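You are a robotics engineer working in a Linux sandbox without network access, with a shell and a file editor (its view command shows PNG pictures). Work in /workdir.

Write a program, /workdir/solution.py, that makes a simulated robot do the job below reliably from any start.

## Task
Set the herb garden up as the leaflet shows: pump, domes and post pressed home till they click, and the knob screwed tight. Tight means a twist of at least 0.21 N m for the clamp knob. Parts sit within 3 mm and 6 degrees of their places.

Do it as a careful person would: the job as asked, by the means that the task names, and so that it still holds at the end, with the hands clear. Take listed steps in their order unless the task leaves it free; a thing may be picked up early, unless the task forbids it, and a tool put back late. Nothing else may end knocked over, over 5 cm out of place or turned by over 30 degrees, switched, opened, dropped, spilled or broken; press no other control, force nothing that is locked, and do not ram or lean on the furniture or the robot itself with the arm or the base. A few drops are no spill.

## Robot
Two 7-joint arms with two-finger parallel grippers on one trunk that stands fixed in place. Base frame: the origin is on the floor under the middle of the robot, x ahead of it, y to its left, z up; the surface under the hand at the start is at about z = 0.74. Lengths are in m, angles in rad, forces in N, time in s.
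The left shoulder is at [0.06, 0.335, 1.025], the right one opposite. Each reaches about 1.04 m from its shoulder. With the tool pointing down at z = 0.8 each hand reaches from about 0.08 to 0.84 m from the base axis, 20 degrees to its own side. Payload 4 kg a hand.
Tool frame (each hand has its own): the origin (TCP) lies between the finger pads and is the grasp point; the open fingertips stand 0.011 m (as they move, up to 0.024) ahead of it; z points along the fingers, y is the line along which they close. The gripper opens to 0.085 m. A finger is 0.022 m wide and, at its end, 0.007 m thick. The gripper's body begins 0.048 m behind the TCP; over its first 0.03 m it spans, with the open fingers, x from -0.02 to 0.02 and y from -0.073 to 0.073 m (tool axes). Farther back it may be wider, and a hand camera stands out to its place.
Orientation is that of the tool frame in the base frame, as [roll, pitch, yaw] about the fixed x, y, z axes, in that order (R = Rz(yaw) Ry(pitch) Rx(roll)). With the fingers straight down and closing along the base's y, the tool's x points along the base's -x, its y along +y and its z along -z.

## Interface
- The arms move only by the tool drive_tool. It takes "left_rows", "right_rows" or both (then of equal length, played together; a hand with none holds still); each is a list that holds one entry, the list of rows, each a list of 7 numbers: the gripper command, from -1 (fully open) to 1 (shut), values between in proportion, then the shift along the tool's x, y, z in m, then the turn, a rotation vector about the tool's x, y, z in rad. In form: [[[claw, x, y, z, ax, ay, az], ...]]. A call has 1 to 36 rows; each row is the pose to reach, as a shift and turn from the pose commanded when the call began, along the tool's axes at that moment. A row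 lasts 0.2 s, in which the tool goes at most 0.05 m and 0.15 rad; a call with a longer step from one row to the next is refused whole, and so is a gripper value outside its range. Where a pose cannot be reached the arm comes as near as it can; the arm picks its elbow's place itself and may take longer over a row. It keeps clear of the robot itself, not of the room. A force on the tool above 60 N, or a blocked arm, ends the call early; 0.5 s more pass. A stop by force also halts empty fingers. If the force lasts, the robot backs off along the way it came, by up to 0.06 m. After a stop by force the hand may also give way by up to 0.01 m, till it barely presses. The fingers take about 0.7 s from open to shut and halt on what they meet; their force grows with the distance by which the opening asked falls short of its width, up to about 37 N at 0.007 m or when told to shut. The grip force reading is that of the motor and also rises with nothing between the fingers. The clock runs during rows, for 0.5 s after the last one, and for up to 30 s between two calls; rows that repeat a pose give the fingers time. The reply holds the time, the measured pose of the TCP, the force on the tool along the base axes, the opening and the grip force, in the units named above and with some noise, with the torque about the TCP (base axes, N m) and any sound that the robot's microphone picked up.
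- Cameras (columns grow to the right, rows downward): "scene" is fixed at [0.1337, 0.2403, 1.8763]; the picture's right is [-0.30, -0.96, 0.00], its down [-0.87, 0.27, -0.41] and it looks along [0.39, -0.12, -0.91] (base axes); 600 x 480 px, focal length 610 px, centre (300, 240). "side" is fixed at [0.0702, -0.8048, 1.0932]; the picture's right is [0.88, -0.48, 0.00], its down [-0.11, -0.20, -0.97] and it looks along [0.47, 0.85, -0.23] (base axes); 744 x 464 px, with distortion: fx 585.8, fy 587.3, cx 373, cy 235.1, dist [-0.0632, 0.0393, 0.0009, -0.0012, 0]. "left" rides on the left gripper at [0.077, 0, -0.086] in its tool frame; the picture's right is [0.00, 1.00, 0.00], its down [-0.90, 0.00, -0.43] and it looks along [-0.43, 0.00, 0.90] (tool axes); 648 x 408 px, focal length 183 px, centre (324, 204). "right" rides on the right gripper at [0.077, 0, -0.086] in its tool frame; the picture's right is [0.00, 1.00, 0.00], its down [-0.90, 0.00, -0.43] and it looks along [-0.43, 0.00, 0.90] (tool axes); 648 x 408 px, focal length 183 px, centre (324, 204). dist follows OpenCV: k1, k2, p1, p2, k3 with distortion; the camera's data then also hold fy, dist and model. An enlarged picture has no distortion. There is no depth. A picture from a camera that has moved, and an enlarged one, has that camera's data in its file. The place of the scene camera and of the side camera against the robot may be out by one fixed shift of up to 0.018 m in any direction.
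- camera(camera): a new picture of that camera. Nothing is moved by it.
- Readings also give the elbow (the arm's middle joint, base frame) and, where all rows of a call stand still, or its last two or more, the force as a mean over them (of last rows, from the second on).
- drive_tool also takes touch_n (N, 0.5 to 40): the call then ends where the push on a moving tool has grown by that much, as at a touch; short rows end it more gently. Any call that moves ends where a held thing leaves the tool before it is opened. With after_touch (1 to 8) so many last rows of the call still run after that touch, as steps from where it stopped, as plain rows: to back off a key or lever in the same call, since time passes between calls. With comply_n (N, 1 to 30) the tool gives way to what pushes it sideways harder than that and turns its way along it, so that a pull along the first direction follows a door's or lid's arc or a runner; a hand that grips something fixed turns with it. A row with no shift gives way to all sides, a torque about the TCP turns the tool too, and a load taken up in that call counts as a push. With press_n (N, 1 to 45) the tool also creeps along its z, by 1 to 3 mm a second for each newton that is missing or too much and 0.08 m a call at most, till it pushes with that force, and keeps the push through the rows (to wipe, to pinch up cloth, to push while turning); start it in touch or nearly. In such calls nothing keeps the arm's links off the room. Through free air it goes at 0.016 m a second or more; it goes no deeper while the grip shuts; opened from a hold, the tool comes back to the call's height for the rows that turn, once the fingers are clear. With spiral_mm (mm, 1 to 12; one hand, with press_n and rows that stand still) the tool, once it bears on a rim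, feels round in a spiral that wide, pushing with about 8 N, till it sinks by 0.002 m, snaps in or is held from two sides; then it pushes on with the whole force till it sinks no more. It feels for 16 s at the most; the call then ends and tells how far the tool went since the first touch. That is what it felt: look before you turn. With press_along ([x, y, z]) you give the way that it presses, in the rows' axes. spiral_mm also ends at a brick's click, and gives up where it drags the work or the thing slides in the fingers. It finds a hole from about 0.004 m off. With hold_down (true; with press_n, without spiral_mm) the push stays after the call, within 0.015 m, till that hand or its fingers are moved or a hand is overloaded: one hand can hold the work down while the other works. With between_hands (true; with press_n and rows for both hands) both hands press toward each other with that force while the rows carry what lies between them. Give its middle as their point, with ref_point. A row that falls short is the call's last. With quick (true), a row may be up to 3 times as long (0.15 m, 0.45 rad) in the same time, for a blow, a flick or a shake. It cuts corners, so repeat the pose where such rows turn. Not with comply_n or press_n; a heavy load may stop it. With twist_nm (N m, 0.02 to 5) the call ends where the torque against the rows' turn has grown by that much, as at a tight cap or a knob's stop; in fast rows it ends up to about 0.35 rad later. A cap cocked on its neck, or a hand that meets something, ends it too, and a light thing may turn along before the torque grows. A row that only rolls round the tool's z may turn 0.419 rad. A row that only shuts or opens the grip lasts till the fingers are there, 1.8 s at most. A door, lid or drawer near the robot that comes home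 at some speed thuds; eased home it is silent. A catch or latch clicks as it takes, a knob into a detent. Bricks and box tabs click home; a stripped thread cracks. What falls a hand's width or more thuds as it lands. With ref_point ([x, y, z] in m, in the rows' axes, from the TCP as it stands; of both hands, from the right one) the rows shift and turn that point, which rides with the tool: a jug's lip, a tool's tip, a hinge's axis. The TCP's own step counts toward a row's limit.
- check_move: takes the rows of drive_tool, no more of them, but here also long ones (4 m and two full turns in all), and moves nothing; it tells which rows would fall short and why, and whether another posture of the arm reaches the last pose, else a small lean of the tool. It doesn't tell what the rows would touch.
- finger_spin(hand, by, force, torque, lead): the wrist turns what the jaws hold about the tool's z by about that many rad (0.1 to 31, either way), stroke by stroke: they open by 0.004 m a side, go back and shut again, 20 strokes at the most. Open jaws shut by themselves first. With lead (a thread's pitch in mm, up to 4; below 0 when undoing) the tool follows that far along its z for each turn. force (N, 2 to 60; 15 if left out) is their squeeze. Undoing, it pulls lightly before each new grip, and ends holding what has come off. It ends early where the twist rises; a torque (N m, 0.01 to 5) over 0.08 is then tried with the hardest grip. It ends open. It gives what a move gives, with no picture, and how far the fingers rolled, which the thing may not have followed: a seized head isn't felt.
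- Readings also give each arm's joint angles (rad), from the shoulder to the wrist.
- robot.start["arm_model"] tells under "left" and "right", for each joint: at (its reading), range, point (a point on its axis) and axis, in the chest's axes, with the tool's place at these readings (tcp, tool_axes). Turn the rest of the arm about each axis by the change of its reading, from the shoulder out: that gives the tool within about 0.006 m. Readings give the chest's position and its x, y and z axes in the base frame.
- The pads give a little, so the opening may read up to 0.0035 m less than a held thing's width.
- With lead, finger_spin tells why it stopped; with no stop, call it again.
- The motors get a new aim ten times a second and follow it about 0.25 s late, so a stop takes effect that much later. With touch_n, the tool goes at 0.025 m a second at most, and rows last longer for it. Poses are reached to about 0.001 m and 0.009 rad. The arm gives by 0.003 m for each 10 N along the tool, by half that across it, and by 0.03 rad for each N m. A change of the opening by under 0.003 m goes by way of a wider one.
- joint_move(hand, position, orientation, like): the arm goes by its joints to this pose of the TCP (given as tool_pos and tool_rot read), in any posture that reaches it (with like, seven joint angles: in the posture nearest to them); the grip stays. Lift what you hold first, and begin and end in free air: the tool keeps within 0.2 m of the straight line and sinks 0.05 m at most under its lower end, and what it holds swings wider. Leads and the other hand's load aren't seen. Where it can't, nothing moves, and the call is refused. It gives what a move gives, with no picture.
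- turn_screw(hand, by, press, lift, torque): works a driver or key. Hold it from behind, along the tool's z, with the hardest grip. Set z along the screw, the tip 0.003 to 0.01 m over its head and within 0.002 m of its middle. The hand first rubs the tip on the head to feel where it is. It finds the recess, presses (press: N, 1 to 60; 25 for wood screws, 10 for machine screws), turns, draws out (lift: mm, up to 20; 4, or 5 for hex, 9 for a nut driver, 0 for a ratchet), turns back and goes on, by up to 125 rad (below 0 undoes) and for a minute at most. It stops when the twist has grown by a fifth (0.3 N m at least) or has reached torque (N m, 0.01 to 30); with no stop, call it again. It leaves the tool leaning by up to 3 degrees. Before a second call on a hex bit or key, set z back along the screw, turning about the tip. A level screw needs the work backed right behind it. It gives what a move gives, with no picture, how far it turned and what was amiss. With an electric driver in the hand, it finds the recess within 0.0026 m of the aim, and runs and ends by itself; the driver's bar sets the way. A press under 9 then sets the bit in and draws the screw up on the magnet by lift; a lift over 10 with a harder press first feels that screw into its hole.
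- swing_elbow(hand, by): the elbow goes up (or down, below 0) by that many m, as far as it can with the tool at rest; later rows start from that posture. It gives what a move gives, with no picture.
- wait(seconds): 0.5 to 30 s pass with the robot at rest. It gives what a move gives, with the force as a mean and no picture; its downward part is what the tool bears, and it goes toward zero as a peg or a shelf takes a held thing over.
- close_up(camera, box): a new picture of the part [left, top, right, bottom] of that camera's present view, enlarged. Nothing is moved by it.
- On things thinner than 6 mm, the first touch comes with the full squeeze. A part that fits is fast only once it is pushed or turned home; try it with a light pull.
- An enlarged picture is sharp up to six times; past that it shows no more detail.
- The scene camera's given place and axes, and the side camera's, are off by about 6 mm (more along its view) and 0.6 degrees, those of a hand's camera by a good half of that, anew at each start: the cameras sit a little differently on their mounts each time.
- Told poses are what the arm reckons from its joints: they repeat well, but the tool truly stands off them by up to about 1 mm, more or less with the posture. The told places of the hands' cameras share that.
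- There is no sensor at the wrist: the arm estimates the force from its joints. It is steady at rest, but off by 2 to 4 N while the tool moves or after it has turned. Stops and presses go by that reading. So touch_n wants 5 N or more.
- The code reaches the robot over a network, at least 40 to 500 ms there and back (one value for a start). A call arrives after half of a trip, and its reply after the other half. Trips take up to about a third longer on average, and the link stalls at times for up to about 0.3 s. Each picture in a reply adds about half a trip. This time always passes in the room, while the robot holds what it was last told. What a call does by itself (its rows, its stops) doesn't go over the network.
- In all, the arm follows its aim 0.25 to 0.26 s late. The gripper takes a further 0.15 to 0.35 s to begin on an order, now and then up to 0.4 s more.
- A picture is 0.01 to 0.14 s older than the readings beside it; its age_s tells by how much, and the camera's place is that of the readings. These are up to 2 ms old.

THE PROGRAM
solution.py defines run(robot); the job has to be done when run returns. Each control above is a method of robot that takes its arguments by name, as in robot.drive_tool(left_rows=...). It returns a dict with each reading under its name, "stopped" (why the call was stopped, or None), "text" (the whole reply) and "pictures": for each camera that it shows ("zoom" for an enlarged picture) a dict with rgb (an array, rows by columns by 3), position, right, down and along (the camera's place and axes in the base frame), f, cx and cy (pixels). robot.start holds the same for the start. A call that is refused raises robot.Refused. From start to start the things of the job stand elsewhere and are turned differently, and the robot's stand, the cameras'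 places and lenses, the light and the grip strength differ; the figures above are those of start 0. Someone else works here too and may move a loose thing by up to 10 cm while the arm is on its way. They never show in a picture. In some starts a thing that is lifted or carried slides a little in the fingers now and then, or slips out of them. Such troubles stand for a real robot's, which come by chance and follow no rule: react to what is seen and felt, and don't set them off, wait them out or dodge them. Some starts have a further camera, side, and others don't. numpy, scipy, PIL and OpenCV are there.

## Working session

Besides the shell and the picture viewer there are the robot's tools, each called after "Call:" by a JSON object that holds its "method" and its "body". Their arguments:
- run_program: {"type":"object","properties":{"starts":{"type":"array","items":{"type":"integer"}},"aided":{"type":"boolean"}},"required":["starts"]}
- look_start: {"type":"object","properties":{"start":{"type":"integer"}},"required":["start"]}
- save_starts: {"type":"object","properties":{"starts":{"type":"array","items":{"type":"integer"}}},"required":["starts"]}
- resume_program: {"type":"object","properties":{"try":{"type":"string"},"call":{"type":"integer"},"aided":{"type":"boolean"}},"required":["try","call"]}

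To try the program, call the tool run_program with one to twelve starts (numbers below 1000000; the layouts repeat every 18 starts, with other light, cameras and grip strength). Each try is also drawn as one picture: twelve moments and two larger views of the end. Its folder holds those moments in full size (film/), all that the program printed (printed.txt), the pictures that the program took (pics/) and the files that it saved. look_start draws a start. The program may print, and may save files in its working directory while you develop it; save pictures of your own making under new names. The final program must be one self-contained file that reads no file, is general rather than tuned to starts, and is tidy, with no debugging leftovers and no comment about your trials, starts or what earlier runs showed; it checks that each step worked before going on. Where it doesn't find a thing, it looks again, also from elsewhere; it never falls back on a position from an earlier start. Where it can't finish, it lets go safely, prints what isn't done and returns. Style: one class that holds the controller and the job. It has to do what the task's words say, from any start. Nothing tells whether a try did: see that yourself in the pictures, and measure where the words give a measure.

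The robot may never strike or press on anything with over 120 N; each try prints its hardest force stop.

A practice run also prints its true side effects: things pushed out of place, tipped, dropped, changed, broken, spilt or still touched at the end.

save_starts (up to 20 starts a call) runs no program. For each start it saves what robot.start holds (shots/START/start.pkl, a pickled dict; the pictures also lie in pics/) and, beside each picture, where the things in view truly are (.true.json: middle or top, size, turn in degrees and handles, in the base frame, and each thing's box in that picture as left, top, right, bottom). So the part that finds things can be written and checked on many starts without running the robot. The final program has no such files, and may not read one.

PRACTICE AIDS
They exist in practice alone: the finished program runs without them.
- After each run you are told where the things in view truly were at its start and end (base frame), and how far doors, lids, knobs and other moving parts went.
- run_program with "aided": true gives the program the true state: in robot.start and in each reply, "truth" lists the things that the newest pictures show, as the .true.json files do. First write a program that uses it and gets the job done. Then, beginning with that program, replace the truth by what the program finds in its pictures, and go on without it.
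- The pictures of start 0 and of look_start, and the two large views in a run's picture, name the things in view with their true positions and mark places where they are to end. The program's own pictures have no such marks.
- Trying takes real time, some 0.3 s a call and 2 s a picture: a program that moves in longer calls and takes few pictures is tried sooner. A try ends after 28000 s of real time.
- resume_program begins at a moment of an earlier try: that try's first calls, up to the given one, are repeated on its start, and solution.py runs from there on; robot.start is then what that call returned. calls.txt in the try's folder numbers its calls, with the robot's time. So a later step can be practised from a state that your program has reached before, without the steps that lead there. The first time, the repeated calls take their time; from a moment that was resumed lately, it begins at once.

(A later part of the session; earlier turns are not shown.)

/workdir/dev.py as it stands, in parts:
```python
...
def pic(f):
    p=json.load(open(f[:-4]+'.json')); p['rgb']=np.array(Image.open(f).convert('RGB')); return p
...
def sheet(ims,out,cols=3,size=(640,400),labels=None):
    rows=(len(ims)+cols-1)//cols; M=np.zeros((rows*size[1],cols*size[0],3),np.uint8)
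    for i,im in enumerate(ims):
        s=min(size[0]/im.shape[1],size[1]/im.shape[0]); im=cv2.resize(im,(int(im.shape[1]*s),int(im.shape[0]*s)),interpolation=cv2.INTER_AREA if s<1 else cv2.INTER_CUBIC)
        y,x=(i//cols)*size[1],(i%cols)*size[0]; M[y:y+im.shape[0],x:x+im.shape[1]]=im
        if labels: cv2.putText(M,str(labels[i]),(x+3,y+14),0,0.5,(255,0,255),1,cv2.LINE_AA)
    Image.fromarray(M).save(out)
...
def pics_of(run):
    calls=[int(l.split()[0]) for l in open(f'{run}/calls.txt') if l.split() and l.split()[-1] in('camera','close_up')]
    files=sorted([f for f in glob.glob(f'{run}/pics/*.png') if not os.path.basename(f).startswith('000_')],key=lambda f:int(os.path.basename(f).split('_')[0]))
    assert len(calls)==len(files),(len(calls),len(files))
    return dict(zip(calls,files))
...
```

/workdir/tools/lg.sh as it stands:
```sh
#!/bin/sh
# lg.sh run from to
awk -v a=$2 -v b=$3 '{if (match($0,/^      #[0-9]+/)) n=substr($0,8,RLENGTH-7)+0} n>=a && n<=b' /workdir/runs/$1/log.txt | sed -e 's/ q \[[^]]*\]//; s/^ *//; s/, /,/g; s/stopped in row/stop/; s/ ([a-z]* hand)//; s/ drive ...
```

Call:
{"method": "run_program", "body": {"starts": [2,1,3,5,6,7,8,9], "aided": true}}

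```text
start 2: the program ran to its end; ended at 838 s after 304 calls; force stops 0; side effects: none; picture: runs/017_start2/film.png
truly, at the start (base frame, m): herb garden tank middle [0.715, 0.24, 0.78], turned -92.0 degrees; planting deck middle [0.476, 0.422, 0.746], turned 94.0 degrees; net basket middle [0.705, -0.244, 0.765], turned 32.0 degrees; basil seed plug middle [0.512, 0.203, 0.769], turned 106.0 degrees; net basket middle [0.494, 0.106, 0.765], turned 159.0 degrees; basil seed plug middle [0.82, -0.022, 0.769], turned -59.0 degrees; net basket middle [0.521, -0.254, 0.765], turned -136.0 degrees; basil seed plug middle [0.481, -0.016, 0.769], turned 90.0 degrees; grow light hood middle [0.744, 0.538, 0.75], turned -84.0 degrees; water pump middle [0.593, 0.151, 0.755], turned 39.0 degrees; grow dome middle [0.671, -0.066, 0.76], turned -173.0 degrees; grow dome middle [0.694, 0.052, 0.76], turned 10.0 degrees; grow dome middle [0.733, -0.155, 0.76], turned 15.0 degrees; lamp post middle [0.88, 0.441, 0.847], turned -58.0 degrees; clamp knob middle [0.834, 0.222, 0.75], turned -34.0 degrees
truly, at the end (base frame, m): herb garden tank middle [0.629, 0.243, 0.78], turned -92.0 degrees; planting deck middle [0.612, 0.245, 0.814], turned 88.0 degrees; net basket middle [0.613, 0.245, 0.809], turned 104.0 degrees; basil seed plug middle [0.617, 0.321, 0.817], turned 57.0 degrees; net basket middle [0.616, 0.321, 0.809], turned 127.0 degrees; basil seed plug middle [0.61, 0.17, 0.817], turned -32.0 degrees; net basket middle [0.61, 0.17, 0.809], turned -138.0 degrees; basil seed plug middle [0.613, 0.245, 0.817], turned 43.0 degrees; grow light hood middle [0.641, 0.244, 0.965], turned -94.0 degrees; water pump middle [0.613, 0.282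, 0.763], turned 87.0 degrees; grow dome middle [0.613, 0.245, 0.843], turned -170.0 degrees; grow dome middle [0.616, 0.321, 0.843], turned 52.0 degrees; grow dome middle [0.61, 0.17, 0.843], turned 73.0 degrees; lamp post middle [0.677, 0.241, 0.887], turned -93.0 degrees; clamp knob middle [0.677, 0.241, 0.985], turned -71.0 degrees

start 1: the program ran to its end; ended at 916 s after 323 calls; force stops 0; side effects: none; picture: runs/017_start1/film.png
truly, at the start (base frame, m): herb garden tank middle [0.732, 0.104, 0.78], turned 74.0 degrees; planting deck middle [0.418, 0.284, 0.746], turned -115.0 degrees; net basket middle [0.632, -0.254, 0.765], turned -133.0 degrees; basil seed plug middle [0.536, 0.122, 0.769], turned 164.0 degrees; net basket middle [0.373, -0.036, 0.765], turned -47.0 degrees; basil seed plug middle [0.873, -0.329, 0.769], turned -135.0 degrees; net basket middle [0.749, -0.233, 0.765], turned -175.0 degrees; basil seed plug middle [0.669, -0.144, 0.769], turned -57.0 degrees; grow light hood middle [0.692, 0.419, 0.75], turned -79.0 degrees; water pump middle [0.574, 0.004, 0.755], turned -105.0 degrees; grow dome middle [0.579, -0.082, 0.76], turned 18.0 degrees; grow dome middle [0.781, -0.38, 0.76], turned 117.0 degrees; grow dome middle [0.493, -0.271, 0.76], turned 7.0 degrees; lamp post middle [0.822, 0.344, 0.847], turned -93.0 degrees; clamp knob middle [0.719, -0.086, 0.75], turned 0.0 degrees
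truly, at the end (base frame, m): herb garden tank middle [0.672, 0.106, 0.78], turned 76.0 degrees; planting deck middle [0.69, 0.102, 0.814], turned -104.0 degrees; net basket middle [0.673, 0.029, 0.809], turned -117.0 degrees; basil seed plug middle [0.708, 0.174, 0.817], turned 120.0 degrees; net basket middle [0.708, 0.174, 0.809], turned -77.0 degrees; basil seed plug middle [0.674, 0.029, 0.817], turned -119.0 degrees; net basket middle [0.691, 0.101, 0.809], turned -173.0 degrees; basil seed plug middle [0.691, 0.101, 0.817], turned -41.0 degrees; grow light hood middle [0.66, 0.109, 0.965], turned 75.0 degrees; water pump middle [0.681, 0.065, 0.763], turned -104.0 degrees; grow dome middle [0.708, 0.174, 0.843], turned 19.0 degrees; grow dome middle [0.673, 0.029, 0.843], turned 148.0 degrees; grow dome middle [0.691, 0.101, 0.843], turned 24.0 degrees; lamp post middle [0.625, 0.117, 0.887], turned -104.0 degrees; clamp knob middle [0.625, 0.117, 0.985], turned -52.0 degrees

start 3: the program ran to its end; ended at 987 s after 354 calls; force stops 0; side effects: none; picture: runs/017_start3/film.png
truly, at the start (base frame, m): herb garden tank middle [0.716, 0.056, 0.78], turned -99.0 degrees; planting deck middle [0.511, 0.417, 0.746], turned -88.0 degrees; net basket middle [0.688, -0.133, 0.765], turned -110.0 degrees; basil seed plug middle [0.776, -0.128, 0.769], turned -82.0 degrees; net basket middle [0.649, -0.258, 0.765], turned -47.0 degrees; basil seed plug middle [0.559, -0.238, 0.769], turned -64.0 degrees; net basket middle [0.695, -0.411, 0.765], turned 40.0 degrees; basil seed plug middle [0.492, -0.426, 0.769], turned 66.0 degrees; grow light hood middle [0.655, 0.379, 0.75], turned -85.0 degrees; water pump middle [0.393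, -0.104, 0.755], turned -159.0 degrees; grow dome middle [0.776, -0.221, 0.76], turned -168.0 degrees; grow dome middle [0.575, -0.148, 0.76], turned -95.0 degrees; grow dome middle [0.369, -0.233, 0.76], turned 102.0 degrees; lamp post middle [0.797, 0.27, 0.847], turned -86.0 degrees; clamp knob middle [0.572, 0.166, 0.75], turned 77.0 degrees
truly, at the end (base frame, m): herb garden tank middle [0.581, 0.078, 0.78], turned -99.0 degrees; planting deck middle [0.564, 0.08, 0.814], turned -100.0 degrees; net basket middle [0.576, 0.153, 0.809], turned -89.0 degrees; basil seed plug middle [0.577, 0.153, 0.817], turned -77.0 degrees; net basket middle [0.564, 0.08, 0.809], turned -27.0 degrees; basil seed plug middle [0.563, 0.079, 0.817], turned -28.0 degrees; net basket middle [0.551, 0.006, 0.809], turned 75.0 degrees; basil seed plug middle [0.55, 0.005, 0.817], turned 56.0 degrees; grow light hood middle [0.594, 0.076, 0.965], turned -100.0 degrees; water pump middle [0.57, 0.118, 0.763], turned -99.0 degrees; grow dome middle [0.564, 0.08, 0.843], turned -163.0 degrees; grow dome middle [0.576, 0.153, 0.843], turned -120.0 degrees; grow dome middle [0.551, 0.006, 0.843], turned 63.0 degrees; lamp post middle [0.629, 0.07, 0.887], turned -100.0 degrees; clamp knob middle [0.629, 0.07, 0.985], turned 18.0 degrees

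start 5: the program ran to its end; ended at 889 s after 434 calls; force stops 0; side effects: none; picture: runs/017_start5/film.png
truly, at the start (base frame, m): herb garden tank middle [0.739, 0.143, 0.78], turned -89.0 degrees; planting deck middle [0.45, 0.421, 0.746], turned 147.0 degrees; net basket middle [0.824, -0.057, 0.765], turned 83.0 degrees; basil seed plug middle [0.46, 0.221, 0.769], turned -60.0 degrees; net basket middle [0.595, -0.051, 0.765], turned -124.0 degrees; basil seed plug middle [0.51, 0.044, 0.769], turned 149.0 degrees; net basket middle [0.422, -0.17, 0.765], turned 163.0 degrees; basil seed plug middle [0.723, -0.184, 0.769], turned 152.0 degrees; grow light hood middle [0.759, 0.483, 0.75], turned -112.0 degrees; water pump middle [0.622, 0.143, 0.755], turned -115.0 degrees; grow dome middle [0.64, -0.245, 0.76], turned -137.0 degrees; grow dome middle [0.766, -0.292, 0.76], turned -38.0 degrees; grow dome middle [0.874, -0.201, 0.76], turned 67.0 degrees; lamp post middle [0.864, 0.276, 0.847], turned -82.0 degrees; clamp knob middle [0.655, -0.122, 0.75], turned 8.0 degrees
truly, at the end (base frame, m): herb garden tank middle [0.614, 0.167, 0.78], turned -89.0 degrees; planting deck middle [0.597, 0.168, 0.814], turned 91.0 degrees; net basket middle [0.598, 0.168, 0.809], turned 101.0 degrees; basil seed plug middle [0.596, 0.243, 0.817], turned -35.0 degrees; net basket middle [0.596, 0.243, 0.809], turned -168.0 degrees; basil seed plug middle [0.598, 0.169, 0.817], turned 138.0 degrees; net basket middle [0.599, 0.093, 0.809], turned 178.0 degrees; basil seed plug middle [0.6, 0.093, 0.817], turned -162.0 degrees; grow light hood middle [0.759, 0.483, 0.75], turned -112.0 degrees; water pump middle [0.595, 0.204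, 0.763], turned -89.0 degrees; grow dome middle [0.598, 0.168, 0.843], turned -121.0 degrees; grow dome middle [0.599, 0.093, 0.843], turned -53.0 degrees; grow dome middle [0.596, 0.243, 0.843], turned 101.0 degrees; lamp post middle [0.764, 0.263, 0.767], turned -82.0 degrees; clamp knob middle [0.655, -0.122, 0.75], turned 8.0 degrees

start 6: the program ran to its end; ended at 781 s after 387 calls; force stops 0; side effects: none; picture: runs/017_start6/film.png
truly, at the start (base frame, m): herb garden tank middle [0.666, 0.111, 0.78], turned -88.0 degrees; planting deck middle [0.385, 0.286, 0.746], turned 162.0 degrees; net basket middle [0.505, 0.158, 0.765], turned 105.0 degrees; basil seed plug middle [0.472, -0.159, 0.769], turned 167.0 degrees; net basket middle [0.503, 0.04, 0.765], turned 2.0 degrees; basil seed plug middle [0.375, -0.254, 0.769], turned -60.0 degrees; net basket middle [0.592, -0.283, 0.765], turned 94.0 degrees; basil seed plug middle [0.651, -0.117, 0.769], turned 90.0 degrees; grow light hood middle [0.488, 0.519, 0.75], turned -50.0 degrees; water pump middle [0.467, -0.046, 0.755], turned -63.0 degrees; grow dome middle [0.768, -0.27, 0.76], turned 56.0 degrees; grow dome middle [0.746, -0.092, 0.76], turned 29.0 degrees; grow dome middle [0.567, -0.13, 0.76], turned -177.0 degrees; lamp post middle [0.734, 0.335, 0.847], turned -119.0 degrees; clamp knob middle [0.388, 0.12, 0.75], turned 175.0 degrees
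truly, at the end (base frame, m): herb garden tank middle [0.666, 0.111, 0.78], turned -88.0 degrees; planting deck middle [0.649, 0.11, 0.814], turned 92.0 degrees; net basket middle [0.645, 0.185, 0.809], turned 47.0 degrees; basil seed plug middle [0.472, -0.159, 0.769], turned 167.0 degrees; net basket middle [0.648, 0.109, 0.809], turned -55.0 degrees; basil seed plug middle [0.351, -0.256, 0.757], turned -75.0 degrees; net basket middle [0.652, 0.035, 0.809], turned 111.0 degrees; basil seed plug middle [0.651, -0.117, 0.769], turned 90.0 degrees; grow light hood middle [0.488, 0.519, 0.75], turned -50.0 degrees; water pump middle [0.646, 0.148, 0.763], turned -88.0 degrees; grow dome middle [0.768, -0.27, 0.76], turned 56.0 degrees; grow dome middle [0.746, -0.092, 0.76], turned 29.0 degrees; grow dome middle [0.567, -0.13, 0.76], turned -177.0 degrees; lamp post middle [0.734, 0.335, 0.847], turned -119.0 degrees; clamp knob middle [0.388, 0.12, 0.75], turned 175.0 degrees

start 7: the program ran to its end; ended at 892 s after 307 calls; force stops 0; side effects: none; picture: runs/017_start7/film.png
truly, at the start (base frame, m): herb garden tank middle [0.637, 0.171, 0.78], turned -90.0 degrees; planting deck middle [0.428, 0.459, 0.746], turned 33.0 degrees; net basket middle [0.758, -0.057, 0.765], turned 88.0 degrees; basil seed plug middle [0.424, -0.115, 0.769], turned -60.0 degrees; net basket middle [0.576, -0.347, 0.765], turned -176.0 degrees; basil seed plug middle [0.666, 0.003, 0.769], turned 78.0 degrees; net basket middle [0.509, -0.117, 0.765], turned 64.0 degrees; basil seed plug middle [0.598, -0.17, 0.769], turned -169.0 degrees; grow light hood middle [0.637, 0.442, 0.75], turned -83.0 degrees; water pump middle [0.419, 0.162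, 0.755], turned -23.0 degrees; grow dome middle [0.758, 0.2, 0.76], turned 117.0 degrees; grow dome middle [0.511, 0.112, 0.76], turned 49.0 degrees; grow dome middle [0.795, -0.179, 0.76], turned -77.0 degrees; lamp post middle [0.776, 0.365, 0.847], turned -90.0 degrees; clamp knob middle [0.501, 0.188, 0.75], turned -139.0 degrees; packing block middle [0.776, 0.365, 0.757], turned -90.0 degrees
truly, at the end (base frame, m): herb garden tank middle [0.619, 0.171, 0.78], turned -90.0 degrees; planting deck middle [0.602, 0.171, 0.814], turned 90.0 degrees; net basket middle [0.602, 0.245, 0.809], turned 73.0 degrees; basil seed plug middle [0.603, 0.171, 0.817], turned -43.0 degrees; net basket middle [0.602, 0.095, 0.809], turned -116.0 degrees; basil seed plug middle [0.602, 0.246, 0.817], turned 107.0 degrees; net basket middle [0.603, 0.171, 0.809], turned 3.0 degrees; basil seed plug middle [0.603, 0.095, 0.817], turned -123.0 degrees; grow light hood middle [0.631, 0.171, 0.965], turned -91.0 degrees; water pump middle [0.601, 0.209, 0.763], turned 90.0 degrees; grow dome middle [0.602, 0.245, 0.843], turned 75.0 degrees; grow dome middle [0.603, 0.171, 0.843], turned -11.0 degrees; grow dome middle [0.602, 0.095, 0.843], turned -62.0 degrees; lamp post middle [0.667, 0.171, 0.887], turned -90.0 degrees; clamp knob middle [0.667, 0.171, 0.985], turned 175.0 degrees

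start 8: the program ran to its end; ended at 817 s after 391 calls; force stops 0; side effects: none; picture: runs/017_start8/film.png
truly, at the start (base frame, m): herb garden tank middle [0.643, 0.183, 0.78], turned -89.0 degrees; planting deck middle [0.408, 0.422, 0.746], turned -83.0 degrees; net basket middle [0.512, -0.298, 0.765], turned 104.0 degrees; basil seed plug middle [0.593, -0.319, 0.769], turned 54.0 degrees; net basket middle [0.705, -0.06, 0.765], turned 91.0 degrees; basil seed plug middle [0.745, 0.048, 0.769], turned 85.0 degrees; net basket middle [0.53, 0.116, 0.765], turned -9.0 degrees; basil seed plug middle [0.56, -0.193, 0.769], turned -96.0 degrees; grow light hood middle [0.629, 0.494, 0.75], turned -88.0 degrees; water pump middle [0.625, 0.345, 0.755], turned -19.0 degrees; grow dome middle [0.63, -0.244, 0.76], turned -91.0 degrees; grow dome middle [0.556, -0.043, 0.76], turned 106.0 degrees; grow dome middle [0.716, -0.181, 0.76], turned 128.0 degrees; lamp post middle [0.735, 0.36, 0.847], turned -90.0 degrees; clamp knob middle [0.537, 0.257, 0.75], turned -132.0 degrees; packing block middle [0.735, 0.36, 0.757], turned -90.0 degrees
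truly, at the end (base frame, m): herb garden tank middle [0.643, 0.183, 0.78], turned -89.0 degrees; planting deck middle [0.625, 0.183, 0.814], turned -89.0 degrees; net basket middle [0.626, 0.107, 0.809], turned 90.0 degrees; basil seed plug middle [0.626, 0.108, 0.817], turned 85.0 degrees; net basket middle [0.625, 0.183, 0.809], turned 77.0 degrees; basil seed plug middle [0.745, 0.048, 0.769], turned 85.0 degrees; net basket middle [0.624, 0.258, 0.809], turned -57.0 degrees; basil seed plug middle [0.587, -0.129, 0.757], turned -15.0 degrees; grow light hood middle [0.629, 0.494, 0.75], turned -88.0 degrees; water pump middle [0.624, 0.22, 0.763], turned -89.0 degrees; grow dome middle [0.63, -0.244, 0.76], turned -91.0 degrees; grow dome middle [0.556, -0.043, 0.76], turned 106.0 degrees; grow dome middle [0.716, -0.181, 0.76], turned 128.0 degrees; lamp post middle [0.735, 0.36, 0.847], turned -90.0 degrees; clamp knob middle [0.537, 0.257, 0.75], turned -132.0 degrees

start 9: the program ran to its end; ended at 847 s after 337 calls; force stops 0; side effects: none; picture: runs/017_start9/film.png
truly, at the start (base frame, m): herb garden tank middle [0.749, 0.232, 0.78], turned 94.0 degrees; planting deck middle [0.422, 0.569, 0.746], turned -3.0 degrees; net basket middle [0.615, 0.273, 0.765], turned -117.0 degrees; basil seed plug middle [0.495, 0.302, 0.769], turned 146.0 degrees; net basket middle [0.424, 0.172, 0.765], turned 169.0 degrees; basil seed plug middle [0.463, 0.019, 0.769], turned 105.0 degrees; net basket middle [0.556, 0.161, 0.765], turned -16.0 degrees; basil seed plug middle [0.528, 0.037, 0.769], turned 11.0 degrees; grow light hood middle [0.661, 0.57, 0.75], turned -87.0 degrees; water pump middle [0.496, 0.382, 0.755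], turned 143.0 degrees; grow dome middle [0.63, -0.143, 0.76], turned 119.0 degrees; grow dome middle [0.664, -0.033, 0.76], turned -17.0 degrees; grow dome middle [0.63, 0.072, 0.76], turned 177.0 degrees; lamp post middle [0.801, 0.477, 0.847], turned -81.0 degrees; clamp knob middle [0.582, 0.409, 0.75], turned -50.0 degrees; packing block middle [0.801, 0.477, 0.757], turned -81.0 degrees
truly, at the end (base frame, m): herb garden tank middle [0.7, 0.235, 0.78], turned 101.0 degrees; planting deck middle [0.717, 0.239, 0.814], turned -79.0 degrees; net basket middle [0.702, 0.312, 0.809], turned -150.0 degrees; basil seed plug middle [0.702, 0.312, 0.817], turned 101.0 degrees; net basket middle [0.717, 0.24, 0.809], turned -89.0 degrees; basil seed plug middle [0.733, 0.165, 0.817], turned 102.0 degrees; net basket middle [0.732, 0.165, 0.809], turned 11.0 degrees; basil seed plug middle [0.716, 0.24, 0.817], turned 23.0 degrees; grow light hood middle [0.688, 0.233, 0.965], turned 100.0 degrees; water pump middle [0.725, 0.202, 0.763], turned 101.0 degrees; grow dome middle [0.732, 0.165, 0.843], turned 146.0 degrees; grow dome middle [0.717, 0.24, 0.843], turned -20.0 degrees; grow dome middle [0.702, 0.312, 0.843], turned 143.0 degrees; lamp post middle [0.653, 0.226, 0.887], turned -78.0 degrees; clamp knob middle [0.653, 0.226, 0.985], turned -72.0 degrees
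```

```bash
cd /workdir; cat > tools/sum.py <<'EOF'
import sys,re,glob
for r in sorted(glob.glob(f'/workdir/runs/{sys.argv[1]}*'),key=lambda r:int(r.split('start')[1])):
    print('==',r.split('/')[-1]); out=[]; t0=p0=None; last=''; n=0; sp=0
    for l in open(r+'/log.txt'):
        l=l.strip()
        if l.startswith('#'):
            last=l; n+=' 7 [' in l or ' 10 [' in l; sp+='SPIRAL' in l
            if 'limit' in l or 'reach' in l or 'blocked' in l: out.append('\n  '+re.sub(r' q \[[^]]*\]','',l)[:220]+'\n')
        m=re.match(r'#(\d+) t([\d.]+).*?(\[.*?\])',last)
        if l.startswith('TAKE'): t0=float(m[2]); p0=eval(m[3]); n=sp=0; out+=['moved?'] if 'False' in l else []
        if l.startswith('PUSH'): w=l.split(); out.append(w[1]+('' if w[2]=='True' else '-FAIL#'+m[1])+(f'*{n}' if n>1 else '')+'@'*sp); n=sp=0
        if l.startswith('PLAN tank'): out.append('pull')
        if l.startswith('PLAN') and 'NONE' in l: out.append('none:'+l.split()[1])
        if l.startswith('Setback'):
            x=' dt %.1f d %s'%(float(m[2])-t0,[round((a-b)*1000) for a,b in zip(eval(m[3]),p0)]) if 'slipped' in l else ''
            out.append(f'\n  #{m[1]} {l[9:]}{x}')
        if l.startswith(('TRUTH','FALLEN')): out.append(l.replace("'",'').replace(', ',',')[:260]+'\n')
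        if l.startswith(('END','Not done')): out.append(l[:150])
    print(' ',*out)
EOF
python tools/sum.py 017
```

```text
== 017_start1
  pull pump deck basket basket basket plug plug plug dome dome dome pull post hood*2 knob END left [] tight True cpu 50
== 017_start2
  pump deck basket basket basket plug plug plug dome dome dome pull post hood knob END left [] tight True cpu 47
== 017_start3
  TRUTH {post: 1} (post,[0.797,0.27,0.847],0,0.746)
 pump@ deck basket basket basket plug plug plug dome dome dome pull 
  #284 the fingers did not get hold of the post TRUTH {post: 1} (post,[0.797,0.27,0.847],0,0.746)
 post hood knob END left [] tight True cpu 56
== 017_start5
  pump deck basket basket basket plug plug plug dome dome dome pull 
  #256 the post slipped out of the fingers dt 1.8 d [0, 0, 76] 
  #257 the left hand did not get through: stopped in row 1 (left hand): the held thing left the tool; the commanded pose is now the measured one TRUTH {post: 1} (post,[0.764,0.263,0.767],104,0.733)
 
  #273 the fingers did not get hold of the post TRUTH {post: 1} (post,[0.764,0.263,0.767],104,0.733)
 
  #289 the fingers did not get hold of the post TRUTH {post: 1} (post,[0.764,0.263,0.767],104,0.733)
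 
  #305 the fingers did not get hold of the post TRUTH {post: 1} (post,[0.764,0.263,0.767],104,0.733)
 
  #321 the fingers did not get hold of the post TRUTH {post: 1} (post,[0.764,0.263,0.767],104,0.733)
 
  #337 the fingers did not get hold of the post TRUTH {post: 1} (post,[0.764,0.263,0.767],104,0.733)
 
  #353 the fingers did not get hold of the post TRUTH {post: 1} (post,[0.764,0.263,0.767],104,0.733)
 
  #369 the fingers did not get hold of the post TRUTH {post: 1} (post,[0.764,0.263,0.767],104,0.733)
 
  #385 the fingers did not get hold of the post TRUTH {post: 1} (post,[0.764,0.263,0.767],104,0.733)
 
  #401 the fingers did not get hold of the post TRUTH {post: 1} (post,[0.764,0.263,0.767],104,0.733)
 
  #417 the fingers did not get hold of the post TRUTH {post: 1} (post,[0.764,0.263,0.767],104,0.733)
 
  #433 the fingers did not get hold of the post END left ['post', 'hood', 'knob'] tight False cpu 69
== 017_start6
  pump deck basket basket basket 
  #129 the plug slipped out of the fingers dt 4.5 d [118, 89, 127] TRUTH {plug: 1} (plug,[0.472,-0.159,0.769],0,0.74) (plug,[0.351,-0.256,0.757],90,0.734) (plug,[0.651,-0.117,0.769],0,0.74)
 moved? moved? 
  #151 the fingers did not get hold of the plug TRUTH {plug: 1} (plug,[0.472,-0.159,0.769],0,0.74) (plug,[0.351,-0.256,0.757],90,0.734) (plug,[0.651,-0.117,0.769],0,0.74)
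 moved? 
  #171 the fingers did not get hold of the plug TRUTH {plug: 1} (plug,[0.472,-0.159,0.769],0,0.74) (plug,[0.351,-0.256,0.757],90,0.734) (plug,[0.651,-0.117,0.769],0,0.74)
 moved? moved? 
  #193 the fingers did not get hold of the plug TRUTH {plug: 1} (plug,[0.472,-0.159,0.769],0,0.74) (plug,[0.351,-0.256,0.757],90,0.734) (plug,[0.651,-0.117,0.769],0,0.74)
 moved? 
  #213 the fingers did not get hold of the plug TRUTH {plug: 1} (plug,[0.472,-0.159,0.769],0,0.74) (plug,[0.351,-0.256,0.757],90,0.734) (plug,[0.651,-0.117,0.769],0,0.74)
 moved? 
  #233 the fingers did not get hold of the plug TRUTH {plug: 1} (plug,[0.472,-0.159,0.769],0,0.74) (plug,[0.351,-0.256,0.757],90,0.734) (plug,[0.651,-0.117,0.769],0,0.74)
 moved? moved? 
  #255 the fingers did not get hold of the plug TRUTH {plug: 1} (plug,[0.472,-0.159,0.769],0,0.74) (plug,[0.351,-0.256,0.757],90,0.734) (plug,[0.651,-0.117,0.769],0,0.74)
 moved? 
  #275 the fingers did not get hold of the plug TRUTH {plug: 1} (plug,[0.472,-0.159,0.769],0,0.74) (plug,[0.351,-0.256,0.757],90,0.734) (plug,[0.651,-0.117,0.769],0,0.74)
 moved? moved? 
  #297 the fingers did not get hold of the plug TRUTH {plug: 1} (plug,[0.472,-0.159,0.769],0,0.74) (plug,[0.351,-0.256,0.757],90,0.734) (plug,[0.651,-0.117,0.769],0,0.74)
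 moved? moved? moved? 
  #321 the fingers did not get hold of the plug TRUTH {plug: 1} (plug,[0.472,-0.159,0.769],0,0.74) (plug,[0.351,-0.256,0.757],90,0.734) (plug,[0.651,-0.117,0.769],0,0.74)
 moved? moved? 
  #343 the fingers did not get hold of the plug TRUTH {plug: 1} (plug,[0.472,-0.159,0.769],0,0.74) (plug,[0.351,-0.256,0.757],90,0.734) (plug,[0.651,-0.117,0.769],0,0.74)
 moved? 
  #363 the fingers did not get hold of the plug TRUTH {plug: 1} (plug,[0.472,-0.159,0.769],0,0.74) (plug,[0.351,-0.256,0.757],90,0.734) (plug,[0.651,-0.117,0.769],0,0.74)
 moved? moved? 
  #385 the fingers did not get hold of the plug END left ['plug', 'plug', 'plug', 'dome', 'dome', 'dome', 'post', 'hood', 'knob'] tight False cpu 91
== 017_start7
  pump@ deck basket basket basket plug plug plug dome dome dome pull post hood knob END left [] tight True cpu 51
== 017_start8
  pump@ 
  #58 the deck slipped out of the fingers dt 2.4 d [0, 0, 75] TRUTH {deck: 1} (deck,[0.408,0.429,0.746],0,0.74)
 deck basket basket basket plug 
  #166 the plug slipped out of the fingers dt 5.2 d [59, 211, 128] TRUTH {plug: 1} (plug,[0.626,0.108,0.817],0,0.788) (plug,[0.745,0.048,0.769],0,0.74) (plug,[0.587,-0.129,0.757],90,0.736)
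 
  #183 the fingers did not get hold of the plug TRUTH {plug: 1} (plug,[0.626,0.108,0.817],0,0.788) (plug,[0.745,0.048,0.769],0,0.74) (plug,[0.587,-0.129,0.757],90,0.736)
 
  #201 the fingers did not get hold of the plug TRUTH {plug: 1} (plug,[0.626,0.108,0.817],0,0.788) (plug,[0.745,0.048,0.769],0,0.74) (plug,[0.587,-0.129,0.757],90,0.736)
 moved? moved? 
  #223 the fingers did not get hold of the plug TRUTH {plug: 1} (plug,[0.626,0.108,0.817],0,0.788) (plug,[0.745,0.048,0.769],0,0.74) (plug,[0.587,-0.129,0.757],90,0.736)
 moved? moved? moved? moved? 
  #249 the fingers did not get hold of the plug TRUTH {plug: 1} (plug,[0.626,0.108,0.817],0,0.788) (plug,[0.745,0.048,0.769],0,0.74) (plug,[0.587,-0.129,0.757],90,0.736)
 moved? moved? 
  #271 the fingers did not get hold of the plug TRUTH {plug: 1} (plug,[0.626,0.108,0.817],0,0.788) (plug,[0.745,0.048,0.769],0,0.74) (plug,[0.587,-0.129,0.757],90,0.736)
 
  #289 the fingers did not get hold of the plug TRUTH {plug: 1} (plug,[0.626,0.108,0.817],0,0.788) (plug,[0.745,0.048,0.769],0,0.74) (plug,[0.587,-0.129,0.757],90,0.736)
 
  #307 the fingers did not get hold of the plug TRUTH {plug: 1} (plug,[0.626,0.108,0.817],0,0.788) (plug,[0.745,0.048,0.769],0,0.74) (plug,[0.587,-0.129,0.757],90,0.736)
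 
  #325 the fingers did not get hold of the plug TRUTH {plug: 1} (plug,[0.626,0.108,0.817],0,0.788) (plug,[0.745,0.048,0.769],0,0.74) (plug,[0.587,-0.129,0.757],90,0.736)
 moved? moved? 
  #347 the fingers did not get hold of the plug TRUTH {plug: 1} (plug,[0.626,0.108,0.817],0,0.788) (plug,[0.745,0.048,0.769],0,0.74) (plug,[0.587,-0.129,0.757],90,0.736)
 moved? moved? 
  #369 the fingers did not get hold of the plug TRUTH {plug: 1} (plug,[0.626,0.108,0.817],0,0.788) (plug,[0.745,0.048,0.769],0,0.74) (plug,[0.587,-0.129,0.757],90,0.736)
 moved? 
  #389 the fingers did not get hold of the plug END left ['plug', 'plug', 'dome', 'dome', 'dome', 'post', 'hood', 'knob'] tight False cpu 76
== 017_start9
  pull pull pump@ deck basket basket basket plug plug 
  #187 the fingers did not get hold of the plug TRUTH {plug: 1} (plug,[0.493,0.389,0.769],0,0.74) (plug,[0.749,0.164,0.817],0,0.788) (plug,[0.734,0.239,0.817],0,0.788)
 plug dome dome dome pull post hood knob END left [] tight True cpu 55
```

```bash
cd /workdir && grep -h 'post' runs/017_start3/log.txt | sed 's/^ *//' | cut -c1-140; echo; tools/lg.sh 017_start5 256 268 140| grep -v '^settle \(hood\|knob\)'; tools/lg.sh 017_start6 129 146 140| grep 'search\|settle plug'; cat > /tmp/a.py <<'EOF'
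import sys; sys.path.insert(0,'/workdir')
from dev import *
ims=[];L=[]
for r,lo in (('017_start3',274),('017_start5',264),('017_start6',136),('017_start8',173)):
    P=pics_of('runs/'+r); c=min(k for k in P if k>=lo and 'zoom' not in P[k] and 'scene' not in P[k]); ims.append(pic(P[c])['rgb']); L.append(f'{r} {c}')
sheet(ims,'v/s.png',2,(648,408),L)
EOF
python /tmp/a.py
```

```text
search packed post pic 32 1.7s
TRUTH {'post': 1} ('post', [0.797, 0.27, 0.847], 0, 0.746)
search packed post pic 37 1.7s
search packed post pic 39 0.7s
search packed post pic 41 0.51[763.3 -49.2 740.0|y74.5 l0.0] 0.7s
PLAN post [763.3 -49.2 746.0|y74.5 l0.0] right grip [  0.   0. 158.] head -15>80 tilt 25>25 to [628.0 70.1 785.0|y170.5 l0.0] cost 0.8 0.0s 
Setback: the fingers did not get hold of the post
TRUTH {'post': 1} ('post', [0.797, 0.27, 0.847], 0, 0.746)
search packed post pic 290 0.56[797.8 268.1 740.0|y3.4 l0.0] 1.7s
PLAN post [797.8 268.1 746.0|y3.4 l0.0] left grip [  0.   0. 158.] head 3>-10 tilt 25>25 to [628.1 68.7 785.0|y-9.6 l0.0] cost 0.4 0.0s #290
fit post pic 300 0.73 (-1.3 2.1 -1.3|0.7 -0.1 0.1)  ERR(-0.6 0.2 -1.0 y-0.2 tilt1)
fit post pic 300 0.75 (-1.2 2.0 -2.4|0.7 -0.2 0.1)  ERR(-0.6 0.3 -2.1 y-0.3 tilt1)
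PUSH post True click True off (1.7 0.9 -1.1|0.1 -0.7 -0.4) #304 t720
fit post pic 308 0.82 (-0.4 0.0 -4.7|-0.3 -0.1 -0.6)  ERR(-1.2 0.2 -5.2 y0.2 tilt0)
fit post pic 318 0.54 (-0.3 -0.3 0.0|0.0 0.0 0.0)  ERR(-0.8 0.2 -0.5 y0.8 tilt0)
fit post pic 335 0.80 (-0.4 -0.4 0.0|0.0 0.0 -0.0)  ERR(-1.2 0.2 -0.5 y0.7 tilt0)

#256 t590.5 l 6  [0.8542,0.2738,0.9938] F [-0.9,-0.5,-0.5] w 0.0
Setback: the post slipped out of the fingers
#257 t591.3 l 31  [0.8545,0.2747,0.9919] F [-0.9,-0.1,-0.8] w 0.0 stop 1: the held thing left the tool
Setback: the left hand did not get through: stop 1: the held thing left the tool; the commanded pose is now the measured one
#258 t598.1 l 31  [0.1995,0.5984,1.1028] F [0.6,1.1,0.5] w 0.0
TRUTH {'post': 1} ('post',[0.764,0.263,0.767],104,0.733)
settle tank pic 263 0.74 col 1.00 1.00 (-2.7 1.2 0.0|0.0 0.0 0.5)  ERR(3.0 2.3 -0.0 y0.0 tilt0)
search packed post pic 263 0.50[703.9 254.2 740.0|y8.6 l0.0] 1.5s
PLAN post [703.9 254.2 746.0|y8.6 l0.0] left grip [  0.   0. 158.] head 9>1 tilt 12>12 to [664.9 170.2 785.0|y1.0 l0.0] cost 0.1 0.0s #263
#264 t606.7 l 26  [0.7006,0.2546,0.9903] F [1.1,2.0,1.5] w 0.038
#266 t607.7 l 1  [0.7014,0.2527,0.9822] F [0.6,1.8,0.1] w 0.038
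#267 t610.7 l 12 12 [0.7012,0.2538,0.9228] F [0.2,-1.0,0.9] w 0.038
#268 t611.9 l 3 12 [0.7013,0.254,0.9179] F [0.6,0.6,0.6] w 0.038
settle plug pic 136 0.92 col 0.95 1.00 (-1.1 -0.8 0.0|0.0 0.0 0.0)  ERR(-0.2 -1.3 -0.2 tilt0)
settle plug pic 136 0.92 col 0.80 1.00 (-0.6 -0.0 0.0|0.0 0.0 0.0)  ERR(-0.4 -2.0 -0.2 tilt0)
search plug pic 136 0.50[336.3 -254.0 740.0|y-0.0 l0.0] 0.6s
settle plug pic 139 0.48 col 0.86 1.00 (6.3 -16.1 0.0|0.0 0.0 0.0)  ERR(-8.4 -14.1 11.8 tilt90)
settle plug pic 141 0.43 col 1.00 1.00 (-1.8 7.8 0.0|0.0 0.0 0.0)  ERR(-10.2 -6.2 11.8 tilt90)
settle plug pic 143 0.85 col 0.97 1.00 (0.4 1.8 0.0|0.0 0.0 0.0)  ERR(0.0 -0.2 -0.2 tilt0)
settle plug pic 143 0.38 col 1.00 1.00 (-2.7 0.2 0.0|0.0 0.0 0.0)  ERR(-12.9 -6.0 11.8 tilt90)
```

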